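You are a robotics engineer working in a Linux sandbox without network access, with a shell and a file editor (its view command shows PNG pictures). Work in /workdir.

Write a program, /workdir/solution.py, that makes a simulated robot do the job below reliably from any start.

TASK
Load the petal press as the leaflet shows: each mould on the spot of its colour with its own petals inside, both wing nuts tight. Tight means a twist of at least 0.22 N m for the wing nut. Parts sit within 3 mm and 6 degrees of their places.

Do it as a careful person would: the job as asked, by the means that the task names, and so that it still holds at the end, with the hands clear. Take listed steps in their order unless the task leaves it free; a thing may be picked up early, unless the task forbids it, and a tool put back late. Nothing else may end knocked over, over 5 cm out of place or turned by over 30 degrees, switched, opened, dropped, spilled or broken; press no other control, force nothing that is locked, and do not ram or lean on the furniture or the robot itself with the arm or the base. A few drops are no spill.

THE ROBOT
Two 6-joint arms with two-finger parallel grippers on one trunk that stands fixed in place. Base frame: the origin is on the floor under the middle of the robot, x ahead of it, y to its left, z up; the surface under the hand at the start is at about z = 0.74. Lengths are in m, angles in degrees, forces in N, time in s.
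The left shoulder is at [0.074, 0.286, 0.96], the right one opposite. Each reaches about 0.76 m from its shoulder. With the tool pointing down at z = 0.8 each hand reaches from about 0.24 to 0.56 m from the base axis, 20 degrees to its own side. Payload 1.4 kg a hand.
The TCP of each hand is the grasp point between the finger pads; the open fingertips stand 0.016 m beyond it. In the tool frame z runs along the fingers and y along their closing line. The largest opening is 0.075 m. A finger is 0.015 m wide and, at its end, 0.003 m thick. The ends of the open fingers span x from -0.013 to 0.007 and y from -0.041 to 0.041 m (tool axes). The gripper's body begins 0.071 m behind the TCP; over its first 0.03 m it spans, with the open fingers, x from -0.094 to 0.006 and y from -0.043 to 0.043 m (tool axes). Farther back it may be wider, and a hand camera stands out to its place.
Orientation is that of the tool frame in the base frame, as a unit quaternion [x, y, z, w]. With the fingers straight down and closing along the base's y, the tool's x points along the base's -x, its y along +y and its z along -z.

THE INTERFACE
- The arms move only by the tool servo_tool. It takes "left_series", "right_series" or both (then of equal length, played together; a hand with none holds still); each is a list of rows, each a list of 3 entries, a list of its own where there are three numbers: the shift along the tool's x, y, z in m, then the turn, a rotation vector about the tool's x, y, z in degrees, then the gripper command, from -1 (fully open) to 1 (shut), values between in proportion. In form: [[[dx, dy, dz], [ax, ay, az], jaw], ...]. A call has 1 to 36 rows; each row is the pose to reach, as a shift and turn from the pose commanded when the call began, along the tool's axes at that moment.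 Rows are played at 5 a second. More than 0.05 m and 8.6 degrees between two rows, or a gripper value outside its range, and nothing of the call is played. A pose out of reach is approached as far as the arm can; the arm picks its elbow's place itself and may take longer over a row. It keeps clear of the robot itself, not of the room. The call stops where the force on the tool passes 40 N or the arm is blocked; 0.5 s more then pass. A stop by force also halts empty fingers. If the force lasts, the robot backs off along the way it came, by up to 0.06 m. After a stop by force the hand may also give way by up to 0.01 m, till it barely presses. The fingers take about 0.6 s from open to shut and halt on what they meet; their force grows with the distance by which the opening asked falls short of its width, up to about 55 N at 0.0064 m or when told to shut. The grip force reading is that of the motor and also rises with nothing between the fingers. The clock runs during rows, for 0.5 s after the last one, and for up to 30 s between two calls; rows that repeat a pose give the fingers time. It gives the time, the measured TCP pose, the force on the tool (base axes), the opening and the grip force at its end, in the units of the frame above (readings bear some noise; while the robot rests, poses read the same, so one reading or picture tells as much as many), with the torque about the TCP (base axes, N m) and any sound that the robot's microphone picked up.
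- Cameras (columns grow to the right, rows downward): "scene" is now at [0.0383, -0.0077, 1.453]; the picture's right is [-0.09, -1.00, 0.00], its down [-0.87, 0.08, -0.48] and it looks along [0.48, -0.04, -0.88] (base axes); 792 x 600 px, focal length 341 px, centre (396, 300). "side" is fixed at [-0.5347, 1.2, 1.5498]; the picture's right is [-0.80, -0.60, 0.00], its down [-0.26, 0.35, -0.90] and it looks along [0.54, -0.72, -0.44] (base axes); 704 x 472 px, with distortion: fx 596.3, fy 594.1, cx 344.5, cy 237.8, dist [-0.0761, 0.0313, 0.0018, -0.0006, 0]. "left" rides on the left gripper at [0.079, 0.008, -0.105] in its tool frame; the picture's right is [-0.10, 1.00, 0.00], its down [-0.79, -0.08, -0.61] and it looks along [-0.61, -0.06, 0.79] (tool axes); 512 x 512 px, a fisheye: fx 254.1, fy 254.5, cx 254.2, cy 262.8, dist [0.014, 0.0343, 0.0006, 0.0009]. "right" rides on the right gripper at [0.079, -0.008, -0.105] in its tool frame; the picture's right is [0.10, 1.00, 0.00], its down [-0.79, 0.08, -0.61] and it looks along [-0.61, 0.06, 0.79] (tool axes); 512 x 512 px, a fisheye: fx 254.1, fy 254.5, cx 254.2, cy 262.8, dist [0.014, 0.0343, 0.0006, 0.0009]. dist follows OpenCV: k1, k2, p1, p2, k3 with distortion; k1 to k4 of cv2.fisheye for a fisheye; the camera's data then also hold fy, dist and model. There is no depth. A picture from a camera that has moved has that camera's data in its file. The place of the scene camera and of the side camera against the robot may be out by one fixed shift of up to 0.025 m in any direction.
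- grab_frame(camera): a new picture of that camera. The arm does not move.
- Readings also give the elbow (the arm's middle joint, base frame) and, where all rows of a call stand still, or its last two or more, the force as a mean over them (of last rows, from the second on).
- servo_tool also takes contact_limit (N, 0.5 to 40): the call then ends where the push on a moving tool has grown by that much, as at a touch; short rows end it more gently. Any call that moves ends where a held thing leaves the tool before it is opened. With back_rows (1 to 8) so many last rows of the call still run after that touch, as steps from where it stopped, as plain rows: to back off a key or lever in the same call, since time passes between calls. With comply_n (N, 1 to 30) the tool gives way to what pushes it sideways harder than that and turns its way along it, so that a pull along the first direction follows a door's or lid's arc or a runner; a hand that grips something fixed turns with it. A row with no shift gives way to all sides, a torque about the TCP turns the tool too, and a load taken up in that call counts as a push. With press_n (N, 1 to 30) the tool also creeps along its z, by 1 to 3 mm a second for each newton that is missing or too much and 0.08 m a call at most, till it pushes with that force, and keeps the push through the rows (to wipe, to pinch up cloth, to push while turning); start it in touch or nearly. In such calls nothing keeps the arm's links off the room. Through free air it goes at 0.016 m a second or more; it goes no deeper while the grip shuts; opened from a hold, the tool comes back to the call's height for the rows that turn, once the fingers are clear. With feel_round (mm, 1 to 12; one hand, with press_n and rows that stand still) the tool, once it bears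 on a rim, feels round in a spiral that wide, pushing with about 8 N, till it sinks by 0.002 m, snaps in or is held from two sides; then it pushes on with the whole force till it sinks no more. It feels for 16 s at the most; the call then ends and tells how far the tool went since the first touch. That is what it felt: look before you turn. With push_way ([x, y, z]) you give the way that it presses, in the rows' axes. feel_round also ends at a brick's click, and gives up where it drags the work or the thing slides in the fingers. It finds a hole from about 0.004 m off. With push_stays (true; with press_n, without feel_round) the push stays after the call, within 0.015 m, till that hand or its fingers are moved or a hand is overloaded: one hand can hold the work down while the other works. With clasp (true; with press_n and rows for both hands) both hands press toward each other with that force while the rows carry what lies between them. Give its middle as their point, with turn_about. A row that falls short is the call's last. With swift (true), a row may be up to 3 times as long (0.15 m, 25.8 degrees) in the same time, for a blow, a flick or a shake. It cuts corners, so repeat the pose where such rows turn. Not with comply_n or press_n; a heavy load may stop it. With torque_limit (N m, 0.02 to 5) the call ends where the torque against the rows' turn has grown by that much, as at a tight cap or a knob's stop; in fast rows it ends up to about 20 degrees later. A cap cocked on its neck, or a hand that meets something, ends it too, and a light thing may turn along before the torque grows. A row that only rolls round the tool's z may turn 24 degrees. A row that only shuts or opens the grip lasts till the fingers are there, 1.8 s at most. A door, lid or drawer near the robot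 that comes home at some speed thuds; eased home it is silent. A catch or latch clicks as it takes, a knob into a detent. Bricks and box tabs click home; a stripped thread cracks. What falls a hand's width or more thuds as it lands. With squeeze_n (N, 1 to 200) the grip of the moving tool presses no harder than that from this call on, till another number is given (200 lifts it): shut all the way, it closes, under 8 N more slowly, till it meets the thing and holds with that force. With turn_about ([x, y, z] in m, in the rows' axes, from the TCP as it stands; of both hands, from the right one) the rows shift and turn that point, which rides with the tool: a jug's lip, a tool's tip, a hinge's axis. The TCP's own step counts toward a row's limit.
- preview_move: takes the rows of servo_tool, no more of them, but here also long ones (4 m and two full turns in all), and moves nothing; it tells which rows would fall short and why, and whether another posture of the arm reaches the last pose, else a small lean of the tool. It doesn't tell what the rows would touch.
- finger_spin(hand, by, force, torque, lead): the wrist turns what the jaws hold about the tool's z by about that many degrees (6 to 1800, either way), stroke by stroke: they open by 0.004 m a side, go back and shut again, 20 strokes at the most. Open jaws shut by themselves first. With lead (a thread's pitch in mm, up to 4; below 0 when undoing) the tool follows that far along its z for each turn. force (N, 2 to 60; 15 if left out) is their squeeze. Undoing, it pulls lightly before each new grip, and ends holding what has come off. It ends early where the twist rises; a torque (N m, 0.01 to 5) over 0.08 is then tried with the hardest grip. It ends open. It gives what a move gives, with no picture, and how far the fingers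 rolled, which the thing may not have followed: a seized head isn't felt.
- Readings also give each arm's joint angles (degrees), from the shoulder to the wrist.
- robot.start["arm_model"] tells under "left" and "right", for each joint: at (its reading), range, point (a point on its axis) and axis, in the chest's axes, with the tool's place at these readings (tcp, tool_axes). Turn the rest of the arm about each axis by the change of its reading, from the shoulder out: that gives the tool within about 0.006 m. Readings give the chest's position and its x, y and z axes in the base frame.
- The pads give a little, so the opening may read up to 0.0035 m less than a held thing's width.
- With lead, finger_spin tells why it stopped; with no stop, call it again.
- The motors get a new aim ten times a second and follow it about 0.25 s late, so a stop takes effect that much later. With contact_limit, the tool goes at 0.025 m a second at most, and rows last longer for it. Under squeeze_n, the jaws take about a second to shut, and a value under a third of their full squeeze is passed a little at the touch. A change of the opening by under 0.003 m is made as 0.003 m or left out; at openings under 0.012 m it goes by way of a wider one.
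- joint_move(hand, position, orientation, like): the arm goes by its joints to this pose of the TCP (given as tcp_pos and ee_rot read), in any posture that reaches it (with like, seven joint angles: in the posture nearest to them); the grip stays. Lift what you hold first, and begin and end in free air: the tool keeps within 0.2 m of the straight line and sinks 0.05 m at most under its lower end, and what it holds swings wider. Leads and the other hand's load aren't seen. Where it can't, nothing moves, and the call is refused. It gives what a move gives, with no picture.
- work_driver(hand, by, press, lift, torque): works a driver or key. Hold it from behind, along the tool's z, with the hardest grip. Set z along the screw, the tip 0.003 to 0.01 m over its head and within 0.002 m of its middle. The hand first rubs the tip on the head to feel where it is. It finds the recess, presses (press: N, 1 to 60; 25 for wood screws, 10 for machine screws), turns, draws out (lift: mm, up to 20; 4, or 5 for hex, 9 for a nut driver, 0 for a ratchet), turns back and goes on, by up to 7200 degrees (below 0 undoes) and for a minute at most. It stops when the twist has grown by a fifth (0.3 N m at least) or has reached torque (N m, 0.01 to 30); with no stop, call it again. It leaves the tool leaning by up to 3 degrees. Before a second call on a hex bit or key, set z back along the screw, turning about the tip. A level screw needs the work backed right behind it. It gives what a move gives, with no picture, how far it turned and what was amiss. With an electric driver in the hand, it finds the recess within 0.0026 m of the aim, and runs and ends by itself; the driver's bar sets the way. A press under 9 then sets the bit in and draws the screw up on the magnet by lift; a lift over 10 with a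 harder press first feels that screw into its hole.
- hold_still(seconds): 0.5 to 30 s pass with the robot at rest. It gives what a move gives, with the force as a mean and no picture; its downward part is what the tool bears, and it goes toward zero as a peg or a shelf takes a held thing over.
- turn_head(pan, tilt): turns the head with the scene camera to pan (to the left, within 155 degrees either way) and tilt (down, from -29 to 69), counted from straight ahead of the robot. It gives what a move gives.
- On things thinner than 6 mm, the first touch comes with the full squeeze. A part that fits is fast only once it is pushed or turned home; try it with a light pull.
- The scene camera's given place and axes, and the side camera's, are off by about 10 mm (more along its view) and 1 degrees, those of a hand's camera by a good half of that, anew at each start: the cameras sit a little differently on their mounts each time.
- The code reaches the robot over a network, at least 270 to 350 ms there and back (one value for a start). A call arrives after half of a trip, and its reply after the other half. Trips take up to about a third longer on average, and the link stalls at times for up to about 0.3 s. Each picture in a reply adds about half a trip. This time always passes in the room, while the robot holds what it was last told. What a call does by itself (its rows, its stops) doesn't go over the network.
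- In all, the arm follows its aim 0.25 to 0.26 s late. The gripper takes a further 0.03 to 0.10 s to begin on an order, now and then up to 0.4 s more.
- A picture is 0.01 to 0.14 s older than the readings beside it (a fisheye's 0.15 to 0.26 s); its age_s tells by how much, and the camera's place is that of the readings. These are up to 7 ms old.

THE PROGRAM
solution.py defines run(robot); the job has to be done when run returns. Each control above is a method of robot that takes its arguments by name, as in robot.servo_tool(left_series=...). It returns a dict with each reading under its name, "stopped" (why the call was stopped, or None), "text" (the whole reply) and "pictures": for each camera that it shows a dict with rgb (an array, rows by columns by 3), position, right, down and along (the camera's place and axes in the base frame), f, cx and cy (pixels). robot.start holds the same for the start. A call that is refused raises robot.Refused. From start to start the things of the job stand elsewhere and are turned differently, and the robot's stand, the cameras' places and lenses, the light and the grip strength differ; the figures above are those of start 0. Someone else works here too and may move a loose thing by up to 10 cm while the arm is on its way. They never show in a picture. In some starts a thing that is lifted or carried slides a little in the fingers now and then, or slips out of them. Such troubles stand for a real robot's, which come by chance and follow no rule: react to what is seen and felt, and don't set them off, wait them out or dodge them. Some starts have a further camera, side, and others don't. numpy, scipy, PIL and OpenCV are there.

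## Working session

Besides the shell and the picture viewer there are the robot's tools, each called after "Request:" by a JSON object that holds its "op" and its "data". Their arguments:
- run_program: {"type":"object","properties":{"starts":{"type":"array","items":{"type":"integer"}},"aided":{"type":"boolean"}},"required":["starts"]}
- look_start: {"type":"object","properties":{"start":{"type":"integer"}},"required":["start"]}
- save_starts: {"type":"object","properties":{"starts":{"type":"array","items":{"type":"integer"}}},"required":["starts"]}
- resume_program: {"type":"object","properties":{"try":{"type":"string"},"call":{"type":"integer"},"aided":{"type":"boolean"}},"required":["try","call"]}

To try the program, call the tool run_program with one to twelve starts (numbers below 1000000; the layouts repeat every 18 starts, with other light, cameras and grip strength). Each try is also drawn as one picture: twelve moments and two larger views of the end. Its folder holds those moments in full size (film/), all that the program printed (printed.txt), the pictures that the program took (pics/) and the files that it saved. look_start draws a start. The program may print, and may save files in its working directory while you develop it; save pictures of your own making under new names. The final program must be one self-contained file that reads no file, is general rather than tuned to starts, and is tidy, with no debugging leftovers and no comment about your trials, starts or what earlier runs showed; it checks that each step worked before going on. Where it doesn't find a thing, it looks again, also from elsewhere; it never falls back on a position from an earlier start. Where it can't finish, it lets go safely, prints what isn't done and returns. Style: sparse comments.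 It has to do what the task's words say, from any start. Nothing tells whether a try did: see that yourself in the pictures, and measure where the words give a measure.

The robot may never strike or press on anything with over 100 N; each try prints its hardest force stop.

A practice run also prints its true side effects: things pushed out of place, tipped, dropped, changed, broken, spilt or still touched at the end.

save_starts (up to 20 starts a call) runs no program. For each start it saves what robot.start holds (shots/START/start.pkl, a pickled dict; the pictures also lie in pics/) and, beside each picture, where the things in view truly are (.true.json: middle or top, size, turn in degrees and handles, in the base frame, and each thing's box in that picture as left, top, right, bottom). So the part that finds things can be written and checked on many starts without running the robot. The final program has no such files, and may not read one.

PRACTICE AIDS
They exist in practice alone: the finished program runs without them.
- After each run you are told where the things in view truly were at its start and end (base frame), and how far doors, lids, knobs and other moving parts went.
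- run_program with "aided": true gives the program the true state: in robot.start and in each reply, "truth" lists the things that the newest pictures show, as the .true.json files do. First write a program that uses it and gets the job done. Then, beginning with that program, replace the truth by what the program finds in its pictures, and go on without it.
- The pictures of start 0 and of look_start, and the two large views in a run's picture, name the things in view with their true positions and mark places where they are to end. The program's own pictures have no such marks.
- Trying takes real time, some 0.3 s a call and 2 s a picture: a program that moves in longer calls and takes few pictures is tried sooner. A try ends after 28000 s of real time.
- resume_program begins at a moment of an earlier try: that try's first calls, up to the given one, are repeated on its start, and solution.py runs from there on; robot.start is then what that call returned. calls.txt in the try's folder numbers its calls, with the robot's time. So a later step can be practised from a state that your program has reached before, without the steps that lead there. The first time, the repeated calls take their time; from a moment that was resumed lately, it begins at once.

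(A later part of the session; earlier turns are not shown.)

Request:
{"op": "run_program", "data": {"starts": [0,3,5,6,8,9,10,12,14,15,16,17], "aided": true}}

```text
start 0: the program ran to its end; ended at 2616 s after 1284 calls; force stops 0; side effects: none; picture: runs/009_start0/film.png
truly, at the start (base frame, m): petal press base middle [0.415, -0.099, 0.782], turned -89.0 degrees; white lower mould middle [0.468, 0.199, 0.753], turned -45.0 degrees; cosmos petal stack middle [0.421, -0.358, 0.759], turned -82.0 degrees; white mould lid middle [0.557, 0.192, 0.747], turned -143.0 degrees; blue lower mould middle [0.431, 0.101, 0.753], turned 27.0 degrees; rose petal stack middle [0.438, -0.46, 0.759], turned -82.0 degrees; blue mould lid middle [0.388, 0.358, 0.747], turned -47.0 degrees; teal lower mould middle [0.494, 0.293, 0.753], turned 92.0 degrees; poppy petal stack middle [0.415, -0.306, 0.759], turned -82.0 degrees; teal mould lid middle [0.373, 0.212, 0.747], turned -62.0 degrees; yellow lower mould middle [0.338, 0.122, 0.753], turned -98.0 degrees; lily petal stack middle [0.429, -0.409, 0.759], turned -82.0 degrees; yellow mould lid middle [0.313, 0.347, 0.747], turned -3.0 degrees; clamp bar middle [0.333, -0.123, 0.747], turned -90.0 degrees; stop sleeve middle [0.279, -0.285, 0.757], turned 20.0 degrees; thick washer middle [0.326, -0.309, 0.743], turned -65.0 degrees
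truly, at the end (base frame, m): petal press base middle [0.415, -0.099, 0.782], turned -89.0 degrees; white lower mould middle [0.414, -0.025, 0.769], turned -89.0 degrees; cosmos petal stack middle [0.421, -0.358, 0.759], turned -82.0 degrees; white mould lid middle [0.414, -0.026, 0.779], turned -90.0 degrees; blue lower mould middle [0.415, -0.074, 0.769], turned -89.0 degrees; rose petal stack middle [0.416, -0.074, 0.771], turned -88.0 degrees; blue mould lid middle [0.415, -0.074, 0.782], turned -89.0 degrees; teal lower mould middle [0.415, -0.125, 0.769], turned -89.0 degrees; poppy petal stack middle [0.415, -0.306, 0.759], turned -82.0 degrees; teal mould lid middle [0.415, -0.125, 0.779], turned -89.0 degrees; yellow lower mould middle [0.417, -0.173, 0.769], turned -89.0 degrees; lily petal stack middle [0.418, -0.174, 0.771], turned -89.0 degrees; yellow mould lid middle [0.417, -0.173, 0.782], turned -89.0 degrees; clamp bar middle [0.416, -0.099, 0.797], turned -89.0 degrees; stop sleeve middle [0.417, -0.223, 0.773], turned 65.0 degrees; thick washer middle [0.417, -0.223, 0.807], turned -35.0 degrees
stages [True, False, False, True, True, True, False] tight 0 t 2616
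real 5790 cpu 110 calls 1284

start 3: the program ran to its end; ended at 4172 s after 2037 calls; force stops 0; side effects: none; picture: runs/009_start3/film.png
truly, at the start (base frame, m): petal press base middle [0.4, -0.15, 0.782], turned -90.0 degrees; white lower mould middle [0.487, 0.3, 0.753], turned 155.0 degrees; cosmos petal stack middle [0.303, -0.422, 0.759], turned -74.0 degrees; white mould lid middle [0.29, -0.231, 0.747], turned -20.0 degrees; blue lower mould middle [0.4, 0.035, 0.753], turned -94.0 degrees; rose petal stack middle [0.333, -0.522, 0.759], turned -74.0 degrees; blue mould lid middle [0.34, 0.298, 0.747], turned -76.0 degrees; teal lower mould middle [0.44, 0.214, 0.753], turned 158.0 degrees; poppy petal stack middle [0.291, -0.372, 0.759], turned -74.0 degrees; teal mould lid middle [0.495, 0.114, 0.747], turned -153.0 degrees; yellow lower mould middle [0.387, 0.136, 0.753], turned -88.0 degrees; lily petal stack middle [0.318, -0.472, 0.759], turned -74.0 degrees; yellow mould lid middle [0.308, 0.088, 0.747], turned -140.0 degrees; clamp bar middle [0.234, 0.021, 0.747], turned -90.0 degrees; stop sleeve middle [0.315, -0.154, 0.757], turned -32.0 degrees; thick washer middle [0.218, -0.474, 0.743], turned 43.0 degrees
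truly, at the end (base frame, m): petal press base middle [0.4, -0.15, 0.782], turned -90.0 degrees; white lower mould middle [0.487, 0.3, 0.753], turned 155.0 degrees; cosmos petal stack middle [0.401, -0.074, 0.759], turned -90.0 degrees; white mould lid middle [0.399, -0.076, 0.77], turned -91.0 degrees; blue lower mould middle [0.399, -0.126, 0.769], turned -90.0 degrees; rose petal stack middle [0.4, -0.126, 0.771], turned -90.0 degrees; blue mould lid middle [0.399, -0.126, 0.782], turned -90.0 degrees; teal lower mould middle [0.4, -0.175, 0.769], turned -90.0 degrees; poppy petal stack middle [0.291, -0.372, 0.759], turned -74.0 degrees; teal mould lid middle [0.297, -0.073, 0.747], turned -179.0 degrees; yellow lower mould middle [0.399, -0.224, 0.769], turned -90.0 degrees; lily petal stack middle [0.399, -0.224, 0.771], turned -89.0 degrees; yellow mould lid middle [0.399, -0.224, 0.782], turned -90.0 degrees; clamp bar middle [0.4, -0.15, 0.797], turned -90.0 degrees; stop sleeve middle [0.399, -0.274, 0.773], turned 62.0 degrees; thick washer middle [0.4, -0.027, 0.807], turned 52.0 degrees
stages [False, False, False, True, True, True, True] tight 0 t 4171
real 8007 cpu 164 calls 2037

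start 5: the program ran to its end; ended at 3520 s after 1667 calls; force stops 0; side effects: none; picture: runs/009_start5/film.png
truly, at the start (base frame, m): petal press base middle [0.522, -0.111, 0.782], turned -89.0 degrees; white lower mould middle [0.593, 0.345, 0.753], turned -50.0 degrees; cosmos petal stack middle [0.544, -0.394, 0.759], turned -95.0 degrees; white mould lid middle [0.42, 0.062, 0.747], turned -78.0 degrees; blue lower mould middle [0.573, 0.193, 0.753], turned -179.0 degrees; rose petal stack middle [0.537, -0.498, 0.759], turned -95.0 degrees; blue mould lid middle [0.392, 0.239, 0.747], turned -67.0 degrees; teal lower mould middle [0.48, 0.28, 0.753], turned -115.0 degrees; poppy petal stack middle [0.55, -0.342, 0.759], turned -95.0 degrees; teal mould lid middle [0.417, 0.153, 0.747], turned 37.0 degrees; yellow lower mould middle [0.664, 0.195, 0.753], turned 137.0 degrees; lily petal stack middle [0.541, -0.446, 0.759], turned -95.0 degrees; yellow mould lid middle [0.554, 0.096, 0.747], turned 86.0 degrees; clamp bar middle [0.431, -0.145, 0.747], turned -89.0 degrees; stop sleeve middle [0.379, -0.097, 0.757], turned -51.0 degrees; thick washer middle [0.394, -0.332, 0.743], turned -6.0 degrees
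truly, at the end (base frame, m): petal press base middle [0.528, -0.112, 0.782], turned -87.0 degrees; white lower mould middle [0.523, -0.037, 0.769], turned -87.0 degrees; cosmos petal stack middle [0.523, -0.037, 0.771], turned -88.0 degrees; white mould lid middle [0.523, -0.037, 0.782], turned -87.0 degrees; blue lower mould middle [0.526, -0.086, 0.769], turned -87.0 degrees; rose petal stack middle [0.528, -0.086, 0.771], turned -84.0 degrees; blue mould lid middle [0.526, -0.086, 0.782], turned -87.0 degrees; teal lower mould middle [0.529, -0.136, 0.769], turned -87.0 degrees; poppy petal stack middle [0.55, -0.342, 0.759], turned -95.0 degrees; teal mould lid middle [0.529, -0.135, 0.779], turned -86.0 degrees; yellow lower mould middle [0.532, -0.186, 0.769], turned -87.0 degrees; lily petal stack middle [0.541, -0.446, 0.759], turned -95.0 degrees; yellow mould lid middle [0.554, 0.099, 0.747], turned 92.0 degrees; clamp bar middle [0.528, -0.111, 0.797], turned -86.0 degrees; stop sleeve middle [0.535, -0.235, 0.773], turned -49.0 degrees; thick washer middle [0.535, -0.236, 0.807], turned -4.0 degrees
stages [True, False, False, True, True, True, False] tight 0 t 3520
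real 6818 cpu 155 calls 1667

start 6: the program ran to its end; ended at 3533 s after 1748 calls; force stops 0; side effects: none; picture: runs/009_start6/film.png
truly, at the start (base frame, m): petal press base middle [0.5, -0.15, 0.782], turned -90.0 degrees; white lower mould middle [0.627, 0.232, 0.753], turned -93.0 degrees; cosmos petal stack middle [0.487, -0.392, 0.759], turned -97.0 degrees; white mould lid middle [0.37, 0.013, 0.747], turned 158.0 degrees; blue lower mould middle [0.473, 0.054, 0.753], turned 2.0 degrees; rose petal stack middle [0.476, -0.496, 0.759], turned -97.0 degrees; blue mould lid middle [0.529, 0.15, 0.747], turned -10.0 degrees; teal lower mould middle [0.51, 0.281, 0.753], turned 146.0 degrees; poppy petal stack middle [0.494, -0.341, 0.759], turned -97.0 degrees; teal mould lid middle [0.381, 0.094, 0.747], turned -88.0 degrees; yellow lower mould middle [0.344, 0.299, 0.753], turned -95.0 degrees; lily petal stack middle [0.481, -0.444, 0.759], turned -97.0 degrees; yellow mould lid middle [0.378, 0.194, 0.747], turned 179.0 degrees; clamp bar middle [0.368, -0.194, 0.747], turned -88.0 degrees; stop sleeve middle [0.533, -0.601, 0.757], turned 97.0 degrees; thick washer middle [0.37, -0.599, 0.743], turned -162.0 degrees
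truly, at the end (base frame, m): petal press base middle [0.5, -0.15, 0.782], turned -90.0 degrees; white lower mould middle [0.5, -0.076, 0.769], turned -90.0 degrees; cosmos petal stack middle [0.501, -0.076, 0.771], turned -91.0 degrees; white mould lid middle [0.5, -0.077, 0.782], turned -90.0 degrees; blue lower mould middle [0.5, -0.125, 0.769], turned -90.0 degrees; rose petal stack middle [0.476, -0.496, 0.759], turned -97.0 degrees; blue mould lid middle [0.529, 0.15, 0.747], turned -10.0 degrees; teal lower mould middle [0.499, -0.174, 0.769], turned -90.0 degrees; poppy petal stack middle [0.494, -0.341, 0.759], turned -97.0 degrees; teal mould lid middle [0.499, -0.174, 0.779], turned -90.0 degrees; yellow lower mould middle [0.499, -0.225, 0.769], turned -90.0 degrees; lily petal stack middle [0.499, -0.224, 0.771], turned -90.0 degrees; yellow mould lid middle [0.378, 0.194, 0.747], turned 179.0 degrees; clamp bar middle [0.499, -0.149, 0.797], turned -90.0 degrees; stop sleeve middle [0.499, -0.026, 0.773], turned 23.0 degrees; thick washer middle [0.5, -0.026, 0.807], turned -58.0 degrees
stages [True, False, False, True, True, True, True] tight 0 t 3533
real 7240 cpu 149 calls 1748

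start 8: the program ran to its end; ended at 775 s after 332 calls; force stops 0; side effects: none; picture: runs/009_start8/film.png
truly, at the start (base frame, m): petal press base middle [0.414, -0.002, 0.782], turned -89.0 degrees; white lower mould middle [0.306, 0.244, 0.753], turned 177.0 degrees; cosmos petal stack middle [0.396, -0.289, 0.759], turned -91.0 degrees; white mould lid middle [0.312, 0.138, 0.747], turned 98.0 degrees; blue lower mould middle [0.387, 0.227, 0.753], turned 149.0 degrees; rose petal stack middle [0.396, -0.393, 0.759], turned -91.0 degrees; blue mould lid middle [0.24, 0.404, 0.747], turned 92.0 degrees; teal lower mould middle [0.535, 0.334, 0.753], turned -46.0 degrees; poppy petal stack middle [0.398, -0.237, 0.759], turned -91.0 degrees; teal mould lid middle [0.234, 0.177, 0.747], turned 34.0 degrees; yellow lower mould middle [0.497, 0.232, 0.753], turned 48.0 degrees; lily petal stack middle [0.396, -0.341, 0.759], turned -91.0 degrees; yellow mould lid middle [0.403, 0.365, 0.747], turned 153.0 degrees; clamp bar middle [0.274, -0.059, 0.747], turned -91.0 degrees; stop sleeve middle [0.55, -0.4, 0.757], turned 26.0 degrees; thick washer middle [0.319, -0.267, 0.743], turned -4.0 degrees
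truly, at the end (base frame, m): petal press base middle [0.413, -0.002, 0.782], turned -89.0 degrees; white lower mould middle [0.306, 0.244, 0.753], turned 177.0 degrees; cosmos petal stack middle [0.408, 0.069, 0.759], turned -89.0 degrees; white mould lid middle [0.312, 0.138, 0.747], turned 98.0 degrees; blue lower mould middle [0.412, 0.022, 0.769], turned -89.0 degrees; rose petal stack middle [0.414, 0.023, 0.771], turned -89.0 degrees; blue mould lid middle [0.24, 0.404, 0.747], turned 92.0 degrees; teal lower mould middle [0.535, 0.334, 0.753], turned -46.0 degrees; poppy petal stack middle [0.414, -0.026, 0.759], turned -88.0 degrees; teal mould lid middle [0.234, 0.177, 0.747], turned 34.0 degrees; yellow lower mould middle [0.497, 0.232, 0.753], turned 48.0 degrees; lily petal stack middle [0.415, -0.077, 0.759], turned -89.0 degrees; yellow mould lid middle [0.403, 0.365, 0.747], turned 153.0 degrees; clamp bar middle [0.274, -0.059, 0.747], turned -91.0 degrees; stop sleeve middle [0.55, -0.4, 0.757], turned 26.0 degrees; thick washer middle [0.319, -0.267, 0.743], turned -4.0 degrees
goal)
    ~~~~~~~~~~~^^^^^^^^^^^
  File "solution.py", line 1009, in anchor
    reply = self.robot.joint_move(hand=self.name, position=T[:3, 3].tolist(),
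                                  orientation=Rotation.from_matrix(T[:3, :3]).as_quat().tolist())
  File "solution.py", line 1808, in call
    try: r=getattr(s.r,name)(**k)
           ~~~~~~~~~~~~~~~~~^^^^^
           ~~~~~~~~~~~~^^
Refused: it found no way there; nothing moved

real 1227 cpu 50 calls 331

start 9: the program ran to its end; ended at 3958 s after 1922 calls; force stops 0; side effects: none; picture: runs/009_start9/film.png
truly, at the start (base frame, m): petal press base middle [0.404, 0.013, 0.782], turned -89.0 degrees; white lower mould middle [0.388, 0.298, 0.753], turned 87.0 degrees; cosmos petal stack middle [0.405, -0.274, 0.759], turned -90.0 degrees; white mould lid middle [0.29, 0.187, 0.747], turned 117.0 degrees; blue lower mould middle [0.398, 0.224, 0.753], turned 116.0 degrees; rose petal stack middle [0.407, -0.378, 0.759], turned -90.0 degrees; blue mould lid middle [0.296, 0.444, 0.747], turned 143.0 degrees; teal lower mould middle [0.41, 0.455, 0.753], turned -33.0 degrees; poppy petal stack middle [0.407, -0.222, 0.759], turned -90.0 degrees; teal mould lid middle [0.291, 0.267, 0.747], turned -80.0 degrees; yellow lower mould middle [0.472, 0.361, 0.753], turned 162.0 degrees; lily petal stack middle [0.406, -0.326, 0.759], turned -90.0 degrees; yellow mould lid middle [0.266, 0.346, 0.747], turned -94.0 degrees; clamp bar middle [0.271, -0.019, 0.747], turned -93.0 degrees; stop sleeve middle [0.347, -0.314, 0.757], turned -96.0 degrees; thick washer middle [0.291, -0.308, 0.743], turned -59.0 degrees
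truly, at the end (base frame, m): petal press base middle [0.404, 0.013, 0.782], turned -90.0 degrees; white lower mould middle [0.404, 0.088, 0.769], turned -90.0 degrees; cosmos petal stack middle [0.405, 0.088, 0.771], turned -90.0 degrees; white mould lid middle [0.404, 0.088, 0.782], turned -89.0 degrees; blue lower mould middle [0.404, 0.038, 0.769], turned -90.0 degrees; rose petal stack middle [0.405, 0.038, 0.771], turned -89.0 degrees; blue mould lid middle [0.403, 0.038, 0.782], turned -90.0 degrees; teal lower mould middle [0.404, -0.012, 0.769], turned -90.0 degrees; poppy petal stack middle [0.407, -0.222, 0.759], turned -90.0 degrees; teal mould lid middle [0.405, -0.012, 0.779], turned -90.0 degrees; yellow lower mould middle [0.405, -0.061, 0.769], turned -90.0 degrees; lily petal stack middle [0.406, -0.326, 0.759], turned -90.0 degrees; yellow mould lid middle [0.405, -0.062, 0.779], turned -90.0 degrees; clamp bar middle [0.404, 0.014, 0.797], turned -90.0 degrees; stop sleeve middle [0.405, -0.111, 0.773], turned 85.0 degrees; thick washer middle [0.405, -0.112, 0.807], turned -5.0 degrees
stages [True, False, True, False, True, True, True] tight 0 t 3957
real 9978 cpu 123 calls 1922

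start 10: the program ran to its end; ended at 2799 s after 1273 calls; force stops 10, the hardest at 45 N; side effects: none; picture: runs/009_start10/film.png
truly, at the start (base frame, m): petal press base middle [0.474, -0.161, 0.782], turned -87.0 degrees; white lower mould middle [0.503, 0.151, 0.753], turned -89.0 degrees; cosmos petal stack middle [0.493, -0.41, 0.759], turned -93.0 degrees; white mould lid middle [0.636, 0.148, 0.747], turned -154.0 degrees; blue lower mould middle [0.477, 0.052, 0.753], turned -103.0 degrees; rose petal stack middle [0.49, -0.514, 0.759], turned -93.0 degrees; blue mould lid middle [0.619, 0.255, 0.747], turned -154.0 degrees; teal lower mould middle [0.443, 0.3, 0.753], turned 29.0 degrees; poppy petal stack middle [0.497, -0.358, 0.759], turned -93.0 degrees; teal mould lid middle [0.369, 0.103, 0.747], turned -68.0 degrees; yellow lower mould middle [0.415, 0.183, 0.753], turned 3.0 degrees; lily petal stack middle [0.491, -0.462, 0.759], turned -93.0 degrees; yellow mould lid middle [0.335, 0.202, 0.747], turned 90.0 degrees; clamp bar middle [0.348, -0.144, 0.747], turned -95.0 degrees; stop sleeve middle [0.388, -0.511, 0.757], turned 95.0 degrees; thick washer middle [0.409, -0.555, 0.743], turned -166.0 degrees
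truly, at the end (base frame, m): petal press base middle [0.474, -0.161, 0.782], turned -87.0 degrees; white lower mould middle [0.471, -0.087, 0.769], turned -87.0 degrees; cosmos petal stack middle [0.472, -0.087, 0.774], turned -87.0 degrees; white mould lid middle [0.658, 0.408, 0.747], turned -96.0 degrees; blue lower mould middle [0.473, -0.136, 0.769], turned -87.0 degrees; rose petal stack middle [0.474, -0.135, 0.771], turned -87.0 degrees; blue mould lid middle [0.598, 0.414, 0.747], turned -96.0 degrees; teal lower mould middle [0.476, -0.186, 0.769], turned -87.0 degrees; poppy petal stack middle [0.477, -0.187, 0.771], turned -86.0 degrees; teal mould lid middle [0.476, -0.187, 0.782], turned -87.0 degrees; yellow lower mould middle [0.479, -0.236, 0.769], turned -87.0 degrees; lily petal stack middle [0.48, -0.236, 0.771], turned -87.0 degrees; yellow mould lid middle [0.479, -0.236, 0.782], turned -87.0 degrees; clamp bar middle [0.475, -0.16, 0.815], turned -87.0 degrees; stop sleeve middle [0.481, -0.285, 0.773], turned -165.0 degrees; thick washer middle [0.409, -0.555, 0.743], turned -166.0 degrees
stages [True, False, False, False, False, False, False] tight 0 t 2799
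real 4832 cpu 135 calls 1273

start 12: the program ran to its end; ended at 3906 s after 1875 calls; force stops 0; side effects: none; picture: runs/009_start12/film.png
truly, at the start (base frame, m): petal press base middle [0.381, -0.108, 0.782], turned -94.0 degrees; white lower mould middle [0.405, 0.117, 0.753], turned -172.0 degrees; cosmos petal stack middle [0.407, -0.374, 0.759], turned -90.0 degrees; white mould lid middle [0.535, 0.149, 0.747], turned 16.0 degrees; blue lower mould middle [0.309, 0.235, 0.753], turned -34.0 degrees; rose petal stack middle [0.407, -0.478, 0.759], turned -90.0 degrees; blue mould lid middle [0.294, 0.322, 0.747], turned 143.0 degrees; teal lower mould middle [0.423, 0.247, 0.753], turned 10.0 degrees; poppy petal stack middle [0.408, -0.322, 0.759], turned -90.0 degrees; teal mould lid middle [0.326, 0.141, 0.747], turned 162.0 degrees; yellow lower mould middle [0.245, 0.116, 0.753], turned 98.0 degrees; lily petal stack middle [0.407, -0.426, 0.759], turned -90.0 degrees; yellow mould lid middle [0.53, 0.232, 0.747], turned -131.0 degrees; clamp bar middle [0.273, -0.109, 0.747], turned -90.0 degrees; stop sleeve middle [0.267, -0.535, 0.757], turned -5.0 degrees; thick washer middle [0.326, -0.351, 0.743], turned 127.0 degrees
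truly, at the end (base frame, m): petal press base middle [0.381, -0.108, 0.782], turned -94.0 degrees; white lower mould middle [0.386, -0.034, 0.769], turned -94.0 degrees; cosmos petal stack middle [0.407, -0.374, 0.759], turned -90.0 degrees; blue lower mould middle [0.382, -0.084, 0.769], turned -94.0 degrees; rose petal stack middle [0.383, -0.084, 0.771], turned -94.0 degrees; blue mould lid middle [0.294, 0.322, 0.747], turned 143.0 degrees; teal lower mould middle [0.379, -0.133, 0.769], turned -95.0 degrees; poppy petal stack middle [0.408, -0.322, 0.759], turned -90.0 degrees; teal mould lid middle [0.379, -0.134, 0.779], turned -96.0 degrees; yellow lower mould middle [0.376, -0.182, 0.769], turned -94.0 degrees; lily petal stack middle [0.407, -0.426, 0.759], turned -90.0 degrees; yellow mould lid middle [0.511, 0.433, 0.747], turned -29.0 degrees; clamp bar middle [0.381, -0.108, 0.793], turned -94.0 degrees; stop sleeve middle [0.372, -0.233, 0.773], turned 85.0 degrees; thick washer middle [0.326, -0.351, 0.743], turned 127.0 degrees; stop sleeve middle [0.548, -0.373, 0.757], turned -52.0 degrees
stages [True, False, False, False, True, False, True] tight 0 t 3905
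real 8212 cpu 167 calls 1875

start 14: the program ran to its end; ended at 1885 s after 794 calls; force stops 0; side effects: none; picture: runs/009_start14/film.png
truly, at the start (base frame, m): petal press base middle [0.507, -0.006, 0.782], turned -89.0 degrees; white lower mould middle [0.344, 0.453, 0.753], turned -21.0 degrees; cosmos petal stack middle [0.497, -0.285, 0.759], turned -99.0 degrees; white mould lid middle [0.337, 0.249, 0.747], turned 89.0 degrees; blue lower mould middle [0.419, 0.184, 0.753], turned 93.0 degrees; rose petal stack middle [0.483, -0.388, 0.759], turned -99.0 degrees; blue mould lid middle [0.477, 0.403, 0.747], turned -155.0 degrees; teal lower mould middle [0.609, 0.317, 0.753], turned -102.0 degrees; poppy petal stack middle [0.507, -0.234, 0.759], turned -99.0 degrees; teal mould lid middle [0.619, 0.404, 0.747], turned -159.0 degrees; yellow lower mould middle [0.475, 0.303, 0.753], turned 48.0 degrees; lily petal stack middle [0.49, -0.337, 0.759], turned -99.0 degrees; yellow mould lid middle [0.363, 0.358, 0.747], turned -173.0 degrees; clamp bar middle [0.409, -0.044, 0.747], turned 91.0 degrees; stop sleeve middle [0.659, -0.434, 0.757], turned 127.0 degrees; thick washer middle [0.349, -0.132, 0.743], turned 74.0 degrees
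truly, at the end (base frame, m): petal press base middle [0.507, -0.006, 0.782], turned -89.0 degrees; white lower mould middle [0.506, 0.069, 0.769], turned -88.0 degrees; cosmos petal stack middle [0.505, 0.068, 0.771], turned -88.0 degrees; white mould lid middle [0.506, 0.069, 0.782], turned -88.0 degrees; blue lower mould middle [0.506, 0.019, 0.769], turned -88.0 degrees; rose petal stack middle [0.507, 0.019, 0.771], turned -88.0 degrees; blue mould lid middle [0.506, 0.02, 0.782], turned -88.0 degrees; teal lower mould middle [0.507, -0.03, 0.769], turned -88.0 degrees; poppy petal stack middle [0.507, -0.234, 0.759], turned -99.0 degrees; teal mould lid middle [0.507, -0.03, 0.779], turned -89.0 degrees; yellow lower mould middle [0.509, -0.079, 0.769], turned -89.0 degrees; lily petal stack middle [0.51, -0.079, 0.771], turned -88.0 degrees; yellow mould lid middle [0.509, -0.079, 0.782], turned -88.0 degrees; clamp bar middle [0.506, -0.006, 0.796], turned 91.0 degrees; stop sleeve middle [0.659, -0.434, 0.757], turned 127.0 degrees; thick washer middle [0.503, 0.119, 0.806], turned -95.0 degrees
stages [True, False, True, False, True, True, False] tight 0 t 1883
real 3442 cpu 108 calls 794

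start 15: the program ran to its end; ended at 3787 s after 1915 calls; force stops 0; side effects: none; picture: runs/009_start15/film.png
truly, at the start (base frame, m): petal press base middle [0.417, -0.168, 0.782], turned -92.0 degrees; white lower mould middle [0.459, 0.038, 0.753], turned -120.0 degrees; cosmos petal stack middle [0.499, -0.47, 0.759], turned -113.0 degrees; white mould lid middle [0.383, 0.137, 0.747], turned -109.0 degrees; blue lower mould middle [0.279, -0.164, 0.753], turned 167.0 degrees; rose petal stack middle [0.459, -0.567, 0.759], turned -113.0 degrees; blue mould lid middle [0.41, 0.268, 0.747], turned -82.0 degrees; teal lower mould middle [0.581, 0.125, 0.753], turned -79.0 degrees; poppy petal stack middle [0.52, -0.423, 0.759], turned -113.0 degrees; teal mould lid middle [0.325, 0.299, 0.747], turned -29.0 degrees; yellow lower mould middle [0.546, 0.248, 0.753], turned 143.0 degrees; lily petal stack middle [0.479, -0.518, 0.759], turned -113.0 degrees; yellow mould lid middle [0.383, 0.03, 0.747], turned 2.0 degrees; clamp bar middle [0.335, -0.17, 0.747], turned -90.0 degrees; stop sleeve middle [0.359, -0.349, 0.757], turned -78.0 degrees; thick washer middle [0.309, -0.479, 0.743], turned 179.0 degrees
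truly, at the end (base frame, m): petal press base middle [0.417, -0.168, 0.782], turned -92.0 degrees; white lower mould middle [0.42, -0.095, 0.769], turned -92.0 degrees; cosmos petal stack middle [0.42, -0.095, 0.771], turned -90.0 degrees; white mould lid middle [0.383, 0.137, 0.747], turned -109.0 degrees; blue lower mould middle [0.418, -0.144, 0.769], turned -92.0 degrees; rose petal stack middle [0.459, -0.567, 0.759], turned -113.0 degrees; blue mould lid middle [0.41, 0.268, 0.747], turned -82.0 degrees; teal lower mould middle [0.581, 0.125, 0.753], turned -79.0 degrees; poppy petal stack middle [0.418, -0.193, 0.759], turned -92.0 degrees; teal mould lid middle [0.325, 0.299, 0.747], turned -29.0 degrees; yellow lower mould middle [0.546, 0.248, 0.753], turned 143.0 degrees; lily petal stack middle [0.421, -0.242, 0.759], turned -91.0 degrees; yellow mould lid middle [0.412, -0.244, 0.77], turned -93.0 degrees; clamp bar middle [0.417, -0.168, 0.797], turned -92.0 degrees; stop sleeve middle [0.413, -0.292, 0.773], turned 39.0 degrees; thick washer middle [0.412, -0.293, 0.807], turned -124.0 degrees
stages [False, False, False, True, True, True, True] tight 0 t 3787
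real 6697 cpu 135 calls 1915

start 16: the program ran to its end; ended at 3550 s after 1749 calls; force stops 0; side effects: pp nut on the floor; picture: runs/009_start16/film.png
truly, at the start (base frame, m): petal press base middle [0.488, -0.075, 0.782], turned -98.0 degrees; white lower mould middle [0.599, 0.379, 0.753], turned -163.0 degrees; cosmos petal stack middle [0.505, -0.324, 0.759], turned -90.0 degrees; white mould lid middle [0.607, 0.228, 0.747], turned -110.0 degrees; blue lower mould middle [0.436, 0.16, 0.753], turned -108.0 degrees; rose petal stack middle [0.507, -0.428, 0.759], turned -90.0 degrees; blue mould lid middle [0.356, 0.383, 0.747], turned -19.0 degrees; teal lower mould middle [0.516, 0.28, 0.753], turned 153.0 degrees; poppy petal stack middle [0.507, -0.272, 0.759], turned -90.0 degrees; teal mould lid middle [0.358, 0.165, 0.747], turned -82.0 degrees; yellow lower mould middle [0.434, 0.244, 0.753], turned 153.0 degrees; lily petal stack middle [0.506, -0.376, 0.759], turned -90.0 degrees; yellow mould lid middle [0.433, 0.344, 0.747], turned 84.0 degrees; clamp bar middle [0.374, -0.057, 0.747], turned 82.0 degrees; stop sleeve middle [0.524, -0.489, 0.757], turned 31.0 degrees; thick washer middle [0.413, -0.359, 0.743], turned -120.0 degrees
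truly, at the end (base frame, m): petal press base middle [0.489, -0.075, 0.782], turned -98.0 degrees; white lower mould middle [0.499, -0.002, 0.769], turned -98.0 degrees; cosmos petal stack middle [0.505, -0.324, 0.759], turned -90.0 degrees; white mould lid middle [0.607, 0.228, 0.747], turned -110.0 degrees; blue lower mould middle [0.492, -0.051, 0.769], turned -98.0 degrees; rose petal stack middle [0.507, -0.428, 0.759], turned -90.0 degrees; blue mould lid middle [0.492, -0.051, 0.779], turned -99.0 degrees; teal lower mould middle [0.485, -0.101, 0.769], turned -98.0 degrees; poppy petal stack middle [0.507, -0.272, 0.759], turned -90.0 degrees; teal mould lid middle [0.485, -0.101, 0.779], turned -98.0 degrees; yellow lower mould middle [0.478, -0.149, 0.769], turned -98.0 degrees; lily petal stack middle [0.506, -0.376, 0.759], turned -90.0 degrees; yellow mould lid middle [0.362, 0.275, 0.747], turned 95.0 degrees; clamp bar middle [0.489, -0.075, 0.797], turned 82.0 degrees; stop sleeve middle [0.472, -0.199, 0.782], turned 60.0 degrees; thick washer middle [0.413, -0.359, 0.743], turned -120.0 degrees
stages [True, False, False, False, False, False, False] tight 0 t 3549
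real 6838 cpu 165 calls 1749

start 17: the program ran to its end; ended at 4827 s after 2354 calls; force stops 0; side effects: none; picture: runs/009_start17/film.png
truly, at the start (base frame, m): petal press base middle [0.41, -0.184, 0.782], turned -91.0 degrees; white lower mould middle [0.339, 0.214, 0.753], turned 115.0 degrees; cosmos petal stack middle [0.416, -0.473, 0.759], turned -84.0 degrees; white mould lid middle [0.266, -0.006, 0.747], turned -91.0 degrees; blue lower mould middle [0.368, 0.054, 0.753], turned -95.0 degrees; rose petal stack middle [0.428, -0.576, 0.759], turned -84.0 degrees; blue mould lid middle [0.286, 0.298, 0.747], turned 113.0 degrees; teal lower mould middle [0.504, 0.191, 0.753], turned 11.0 degrees; poppy petal stack middle [0.412, -0.421, 0.759], turned -84.0 degrees; teal mould lid middle [0.256, 0.102, 0.747], turned -108.0 degrees; yellow lower mould middle [0.406, 0.127, 0.753], turned -166.0 degrees; lily petal stack middle [0.421, -0.525, 0.759], turned -84.0 degrees; yellow mould lid middle [0.529, 0.309, 0.747], turned 80.0 degrees; clamp bar middle [0.306, -0.195, 0.747], turned -81.0 degrees; stop sleeve middle [0.26, -0.383, 0.757], turned -50.0 degrees; thick washer middle [0.331, -0.019, 0.743], turned 85.0 degrees
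truly, at the end (base frame, m): petal press base middle [0.41, -0.184, 0.782], turned -91.0 degrees; white lower mould middle [0.412, -0.11, 0.769], turned -91.0 degrees; cosmos petal stack middle [0.412, -0.111, 0.772], turned -91.0 degrees; white mould lid middle [0.266, -0.006, 0.747], turned -91.0 degrees; blue lower mould middle [0.41, -0.159, 0.769], turned -91.0 degrees; rose petal stack middle [0.412, -0.158, 0.771], turned -91.0 degrees; blue mould lid middle [0.286, 0.298, 0.747], turned 113.0 degrees; teal lower mould middle [0.504, 0.191, 0.753], turned 11.0 degrees; poppy petal stack middle [0.408, -0.209, 0.759], turned -93.0 degrees; teal mould lid middle [0.41, -0.209, 0.77], turned -92.0 degrees; yellow lower mould middle [0.408, -0.258, 0.769], turned -91.0 degrees; lily petal stack middle [0.409, -0.259, 0.771], turned -91.0 degrees; yellow mould lid middle [0.529, 0.309, 0.747], turned 80.0 degrees; clamp bar middle [0.41, -0.183, 0.788], turned -91.0 degrees; stop sleeve middle [0.356, -0.032, 0.748], turned -28.0 degrees; thick washer middle [0.412, -0.059, 0.789], turned 23.0 degrees
stages [False, False, False, False, False, False, True] tight 0 t 4826
real 8227 cpu 198 calls 2354
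```

```bash
cd /workdir; df -h . | tail -1; du -sh runs; cat runs/009_*/notes.txt | grep PRINT | cut -d' ' -f4- | sed 's/white \|blue \|teal \|yellow \|pink \|red \|orange \|purple \| [12]\b//g; s/[0-9]\+/N/g' | cut -c1-110 | sort | uniq -c | sort -rn | head -40; grep -v "stops so far\|seek\| rest " runs/009_start0/notes.txt | sed -n 8,50p | cut -c1-200
```

```text
/dev/vda        252G   14G   68G  17% /
13G	runs
     68 found no way to fit petals, petals, petals
     39 found no way to fit petals, petals, petals, petals
     33 found no way to fit washer, washer
     32 the left arm stopped: stopped in row N (left hand): the arm was blocked (forearm on something outside); the co
     28 found no way to fit petals, petals
     27 the left arm stopped: stopped in row N (left hand): the arm was blocked; the commanded pose is now the measuon
     27 found no way to fit petals
     26 nut is not where it was
     25 sleeve is not where it was
     21 found no way to fit nut, nut
     18 found no way to fit nut
     17 found no way to fit sleeve
     10 the left arm stopped: stopped in row N (left hand): the force on the tool passed its limit at N N (the reading
      9 found no way to fit washer
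      9 found no grip to tighten nut
      8 petals is not where it was
      7 lower mould is not where it was
      6 the grip on petals failed
      5 lid is not where it was
      4 the right arm stopped: stopped in row N (right hand): the arm was blocked (forearm on something outside); the 
      4 the grip on sleeve failed
      3 lower mould does not go in
      3 found no way to fit lid
      2 washer is not where it was
      2 the right arm stopped: stopped in row N (right hand): the held thing left the tool; the commanded pose is now 
      2 clamp bar does not go in
      1 the right arm stopped: stopped in row N (right hand): the arm was blocked (arm near the robot's body); the com
      1 the left arm stopped: stopped in row N (left hand): the held thing left the tool; the commanded pose is now th
      1 the left arm stopped: stopped in row (left hand): the arm was blocked (forearm on something outside); the comm
      1 the grip on nut failed
      1 the grip on lid failed
      1 sleeve lies differently
      1 nut lies differently
      1 nut does not go in
      1 lid does not go in
17 t53 PLAN white lower mould left 0 54.0 1.1 True (462.6 199.2 0.0 y-45.2 t0.0) (409.5 -25.5 15.4 y-88.7 t0.0)
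19 t59 track left camera 0.9 missed: []
22 t66 track left camera 0.88 missed: []
22 t66 pick white lower mould off [1.4 0.6 2.4] [ 0.   0.3 -0.3] support 0.96
25 t70 track left camera 0.88 missed: []
25 t70 pick white lower mould off [0.6 0.7 0.1] [-0.1  0.   0. ] support 0.97
26 t74 width 53.5 54.0 33.5
27 t74 track left camera 0.88 missed: []
27 t74 took white lower mould [-0.2  0.1 22.8] 0.96
30 t82 track left camera 0.86 missed: []
30 t82 held white lower mould [-3.6  0.1 12.7] 0.88 [-0.   0.2 22.9]
32 t86 track left camera 0.87 missed: []
34 t90 track left camera 0.85 missed: []
34 t90 PECK white lower mould 0 -0.83 [2.  0.6 5.6] [ 0.3 -0.4  0. ] aim [0. 0.] 0.93 [ 0.3  0.3 22.6]
38 t98 track left camera 0.85 missed: []
38 t98 PECK white lower mould 1 3.99 [-0.9  0.   1. ] [ 0.  -0.1  0.2] aim [-0.  0.] 0.96 [ 0.3  0.2 22.5]
39 t101 down [-0.2 -0.1  1.1]
42 t106 track left camera 0.92 missed: []
42 t106 RESULT white lower mould True True [-0.6  0.5  1.5] [-0.3 -0.2  0.2] support 0.96
42 t106 PLAN blue lower mould left 16 54.0 2.0 True (423.9 101.8 0.0 y27.2 t0.0) (407.8 -74.3 15.4 y-88.7 t0.0)
44 t113 track left camera 0.84 missed: []
47 t121 track left camera 0.82 missed: []
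47 t121 pick blue lower mould off [-0.1  1.8  2.2] [-0.5  0.2 -0.1] support 0.95
50 t125 track left camera 0.83 missed: []
50 t125 pick blue lower mould off [-0.9  0.8  0. ] [ 0.  -0.1 -0.2] support 0.97
51 t129 width 53.2 54.0 33.1
52 t129 track left camera 0.79 missed: []
52 t129 took blue lower mould [ 3.3  0.1 23.7] 0.92
55 t139 track left camera 0.79 missed: []
55 t139 held blue lower mould [-2.  -1.3 17.3] 0.5 [ 3.2  0.1 23.5]
57 t143 track left camera 0.85 missed: []
59 t146 track left camera 0.84 missed: []
59 t146 PECK blue lower mould 0 4.32 [0.1 0.1 0.6] [ 0.2  0.1 -0. ] aim [0. 0.] 0.7 [ 3.2  0.2 23.7]
59 t146 down [0.1 0.1 0.6]
62 t151 track left camera 0.89 missed: []
62 t151 RESULT blue lower mould True True [-0.4 -0.3  0.2] [-0.1 -0.8 -0.2] support 0.93
62 t151 PLAN teal lower mould left 23 54.0 3.0 True (486.6 294.0 -0.0 y92.2 t0.0) (409.0 -124.5 15.4 y-88.8 t0.1)
65 t162 track left camera 0.98 missed: [('teal lower mould', 104, 0.0)]
65 t162 PRINT teal lower mould is not where it was
69 t172 track head camera 0.94 missed: []
69 t172 track head camera 0.94 missed: []
69 t172 PLAN yellow lower mould right 8 54.0 1.3 True (330.0 122.7 0.0 y-98.2 t0.0) (409.2 -174.2 15.5 y-88.8 t0.1)
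72 t182 track right camera 0.89 missed: []
```

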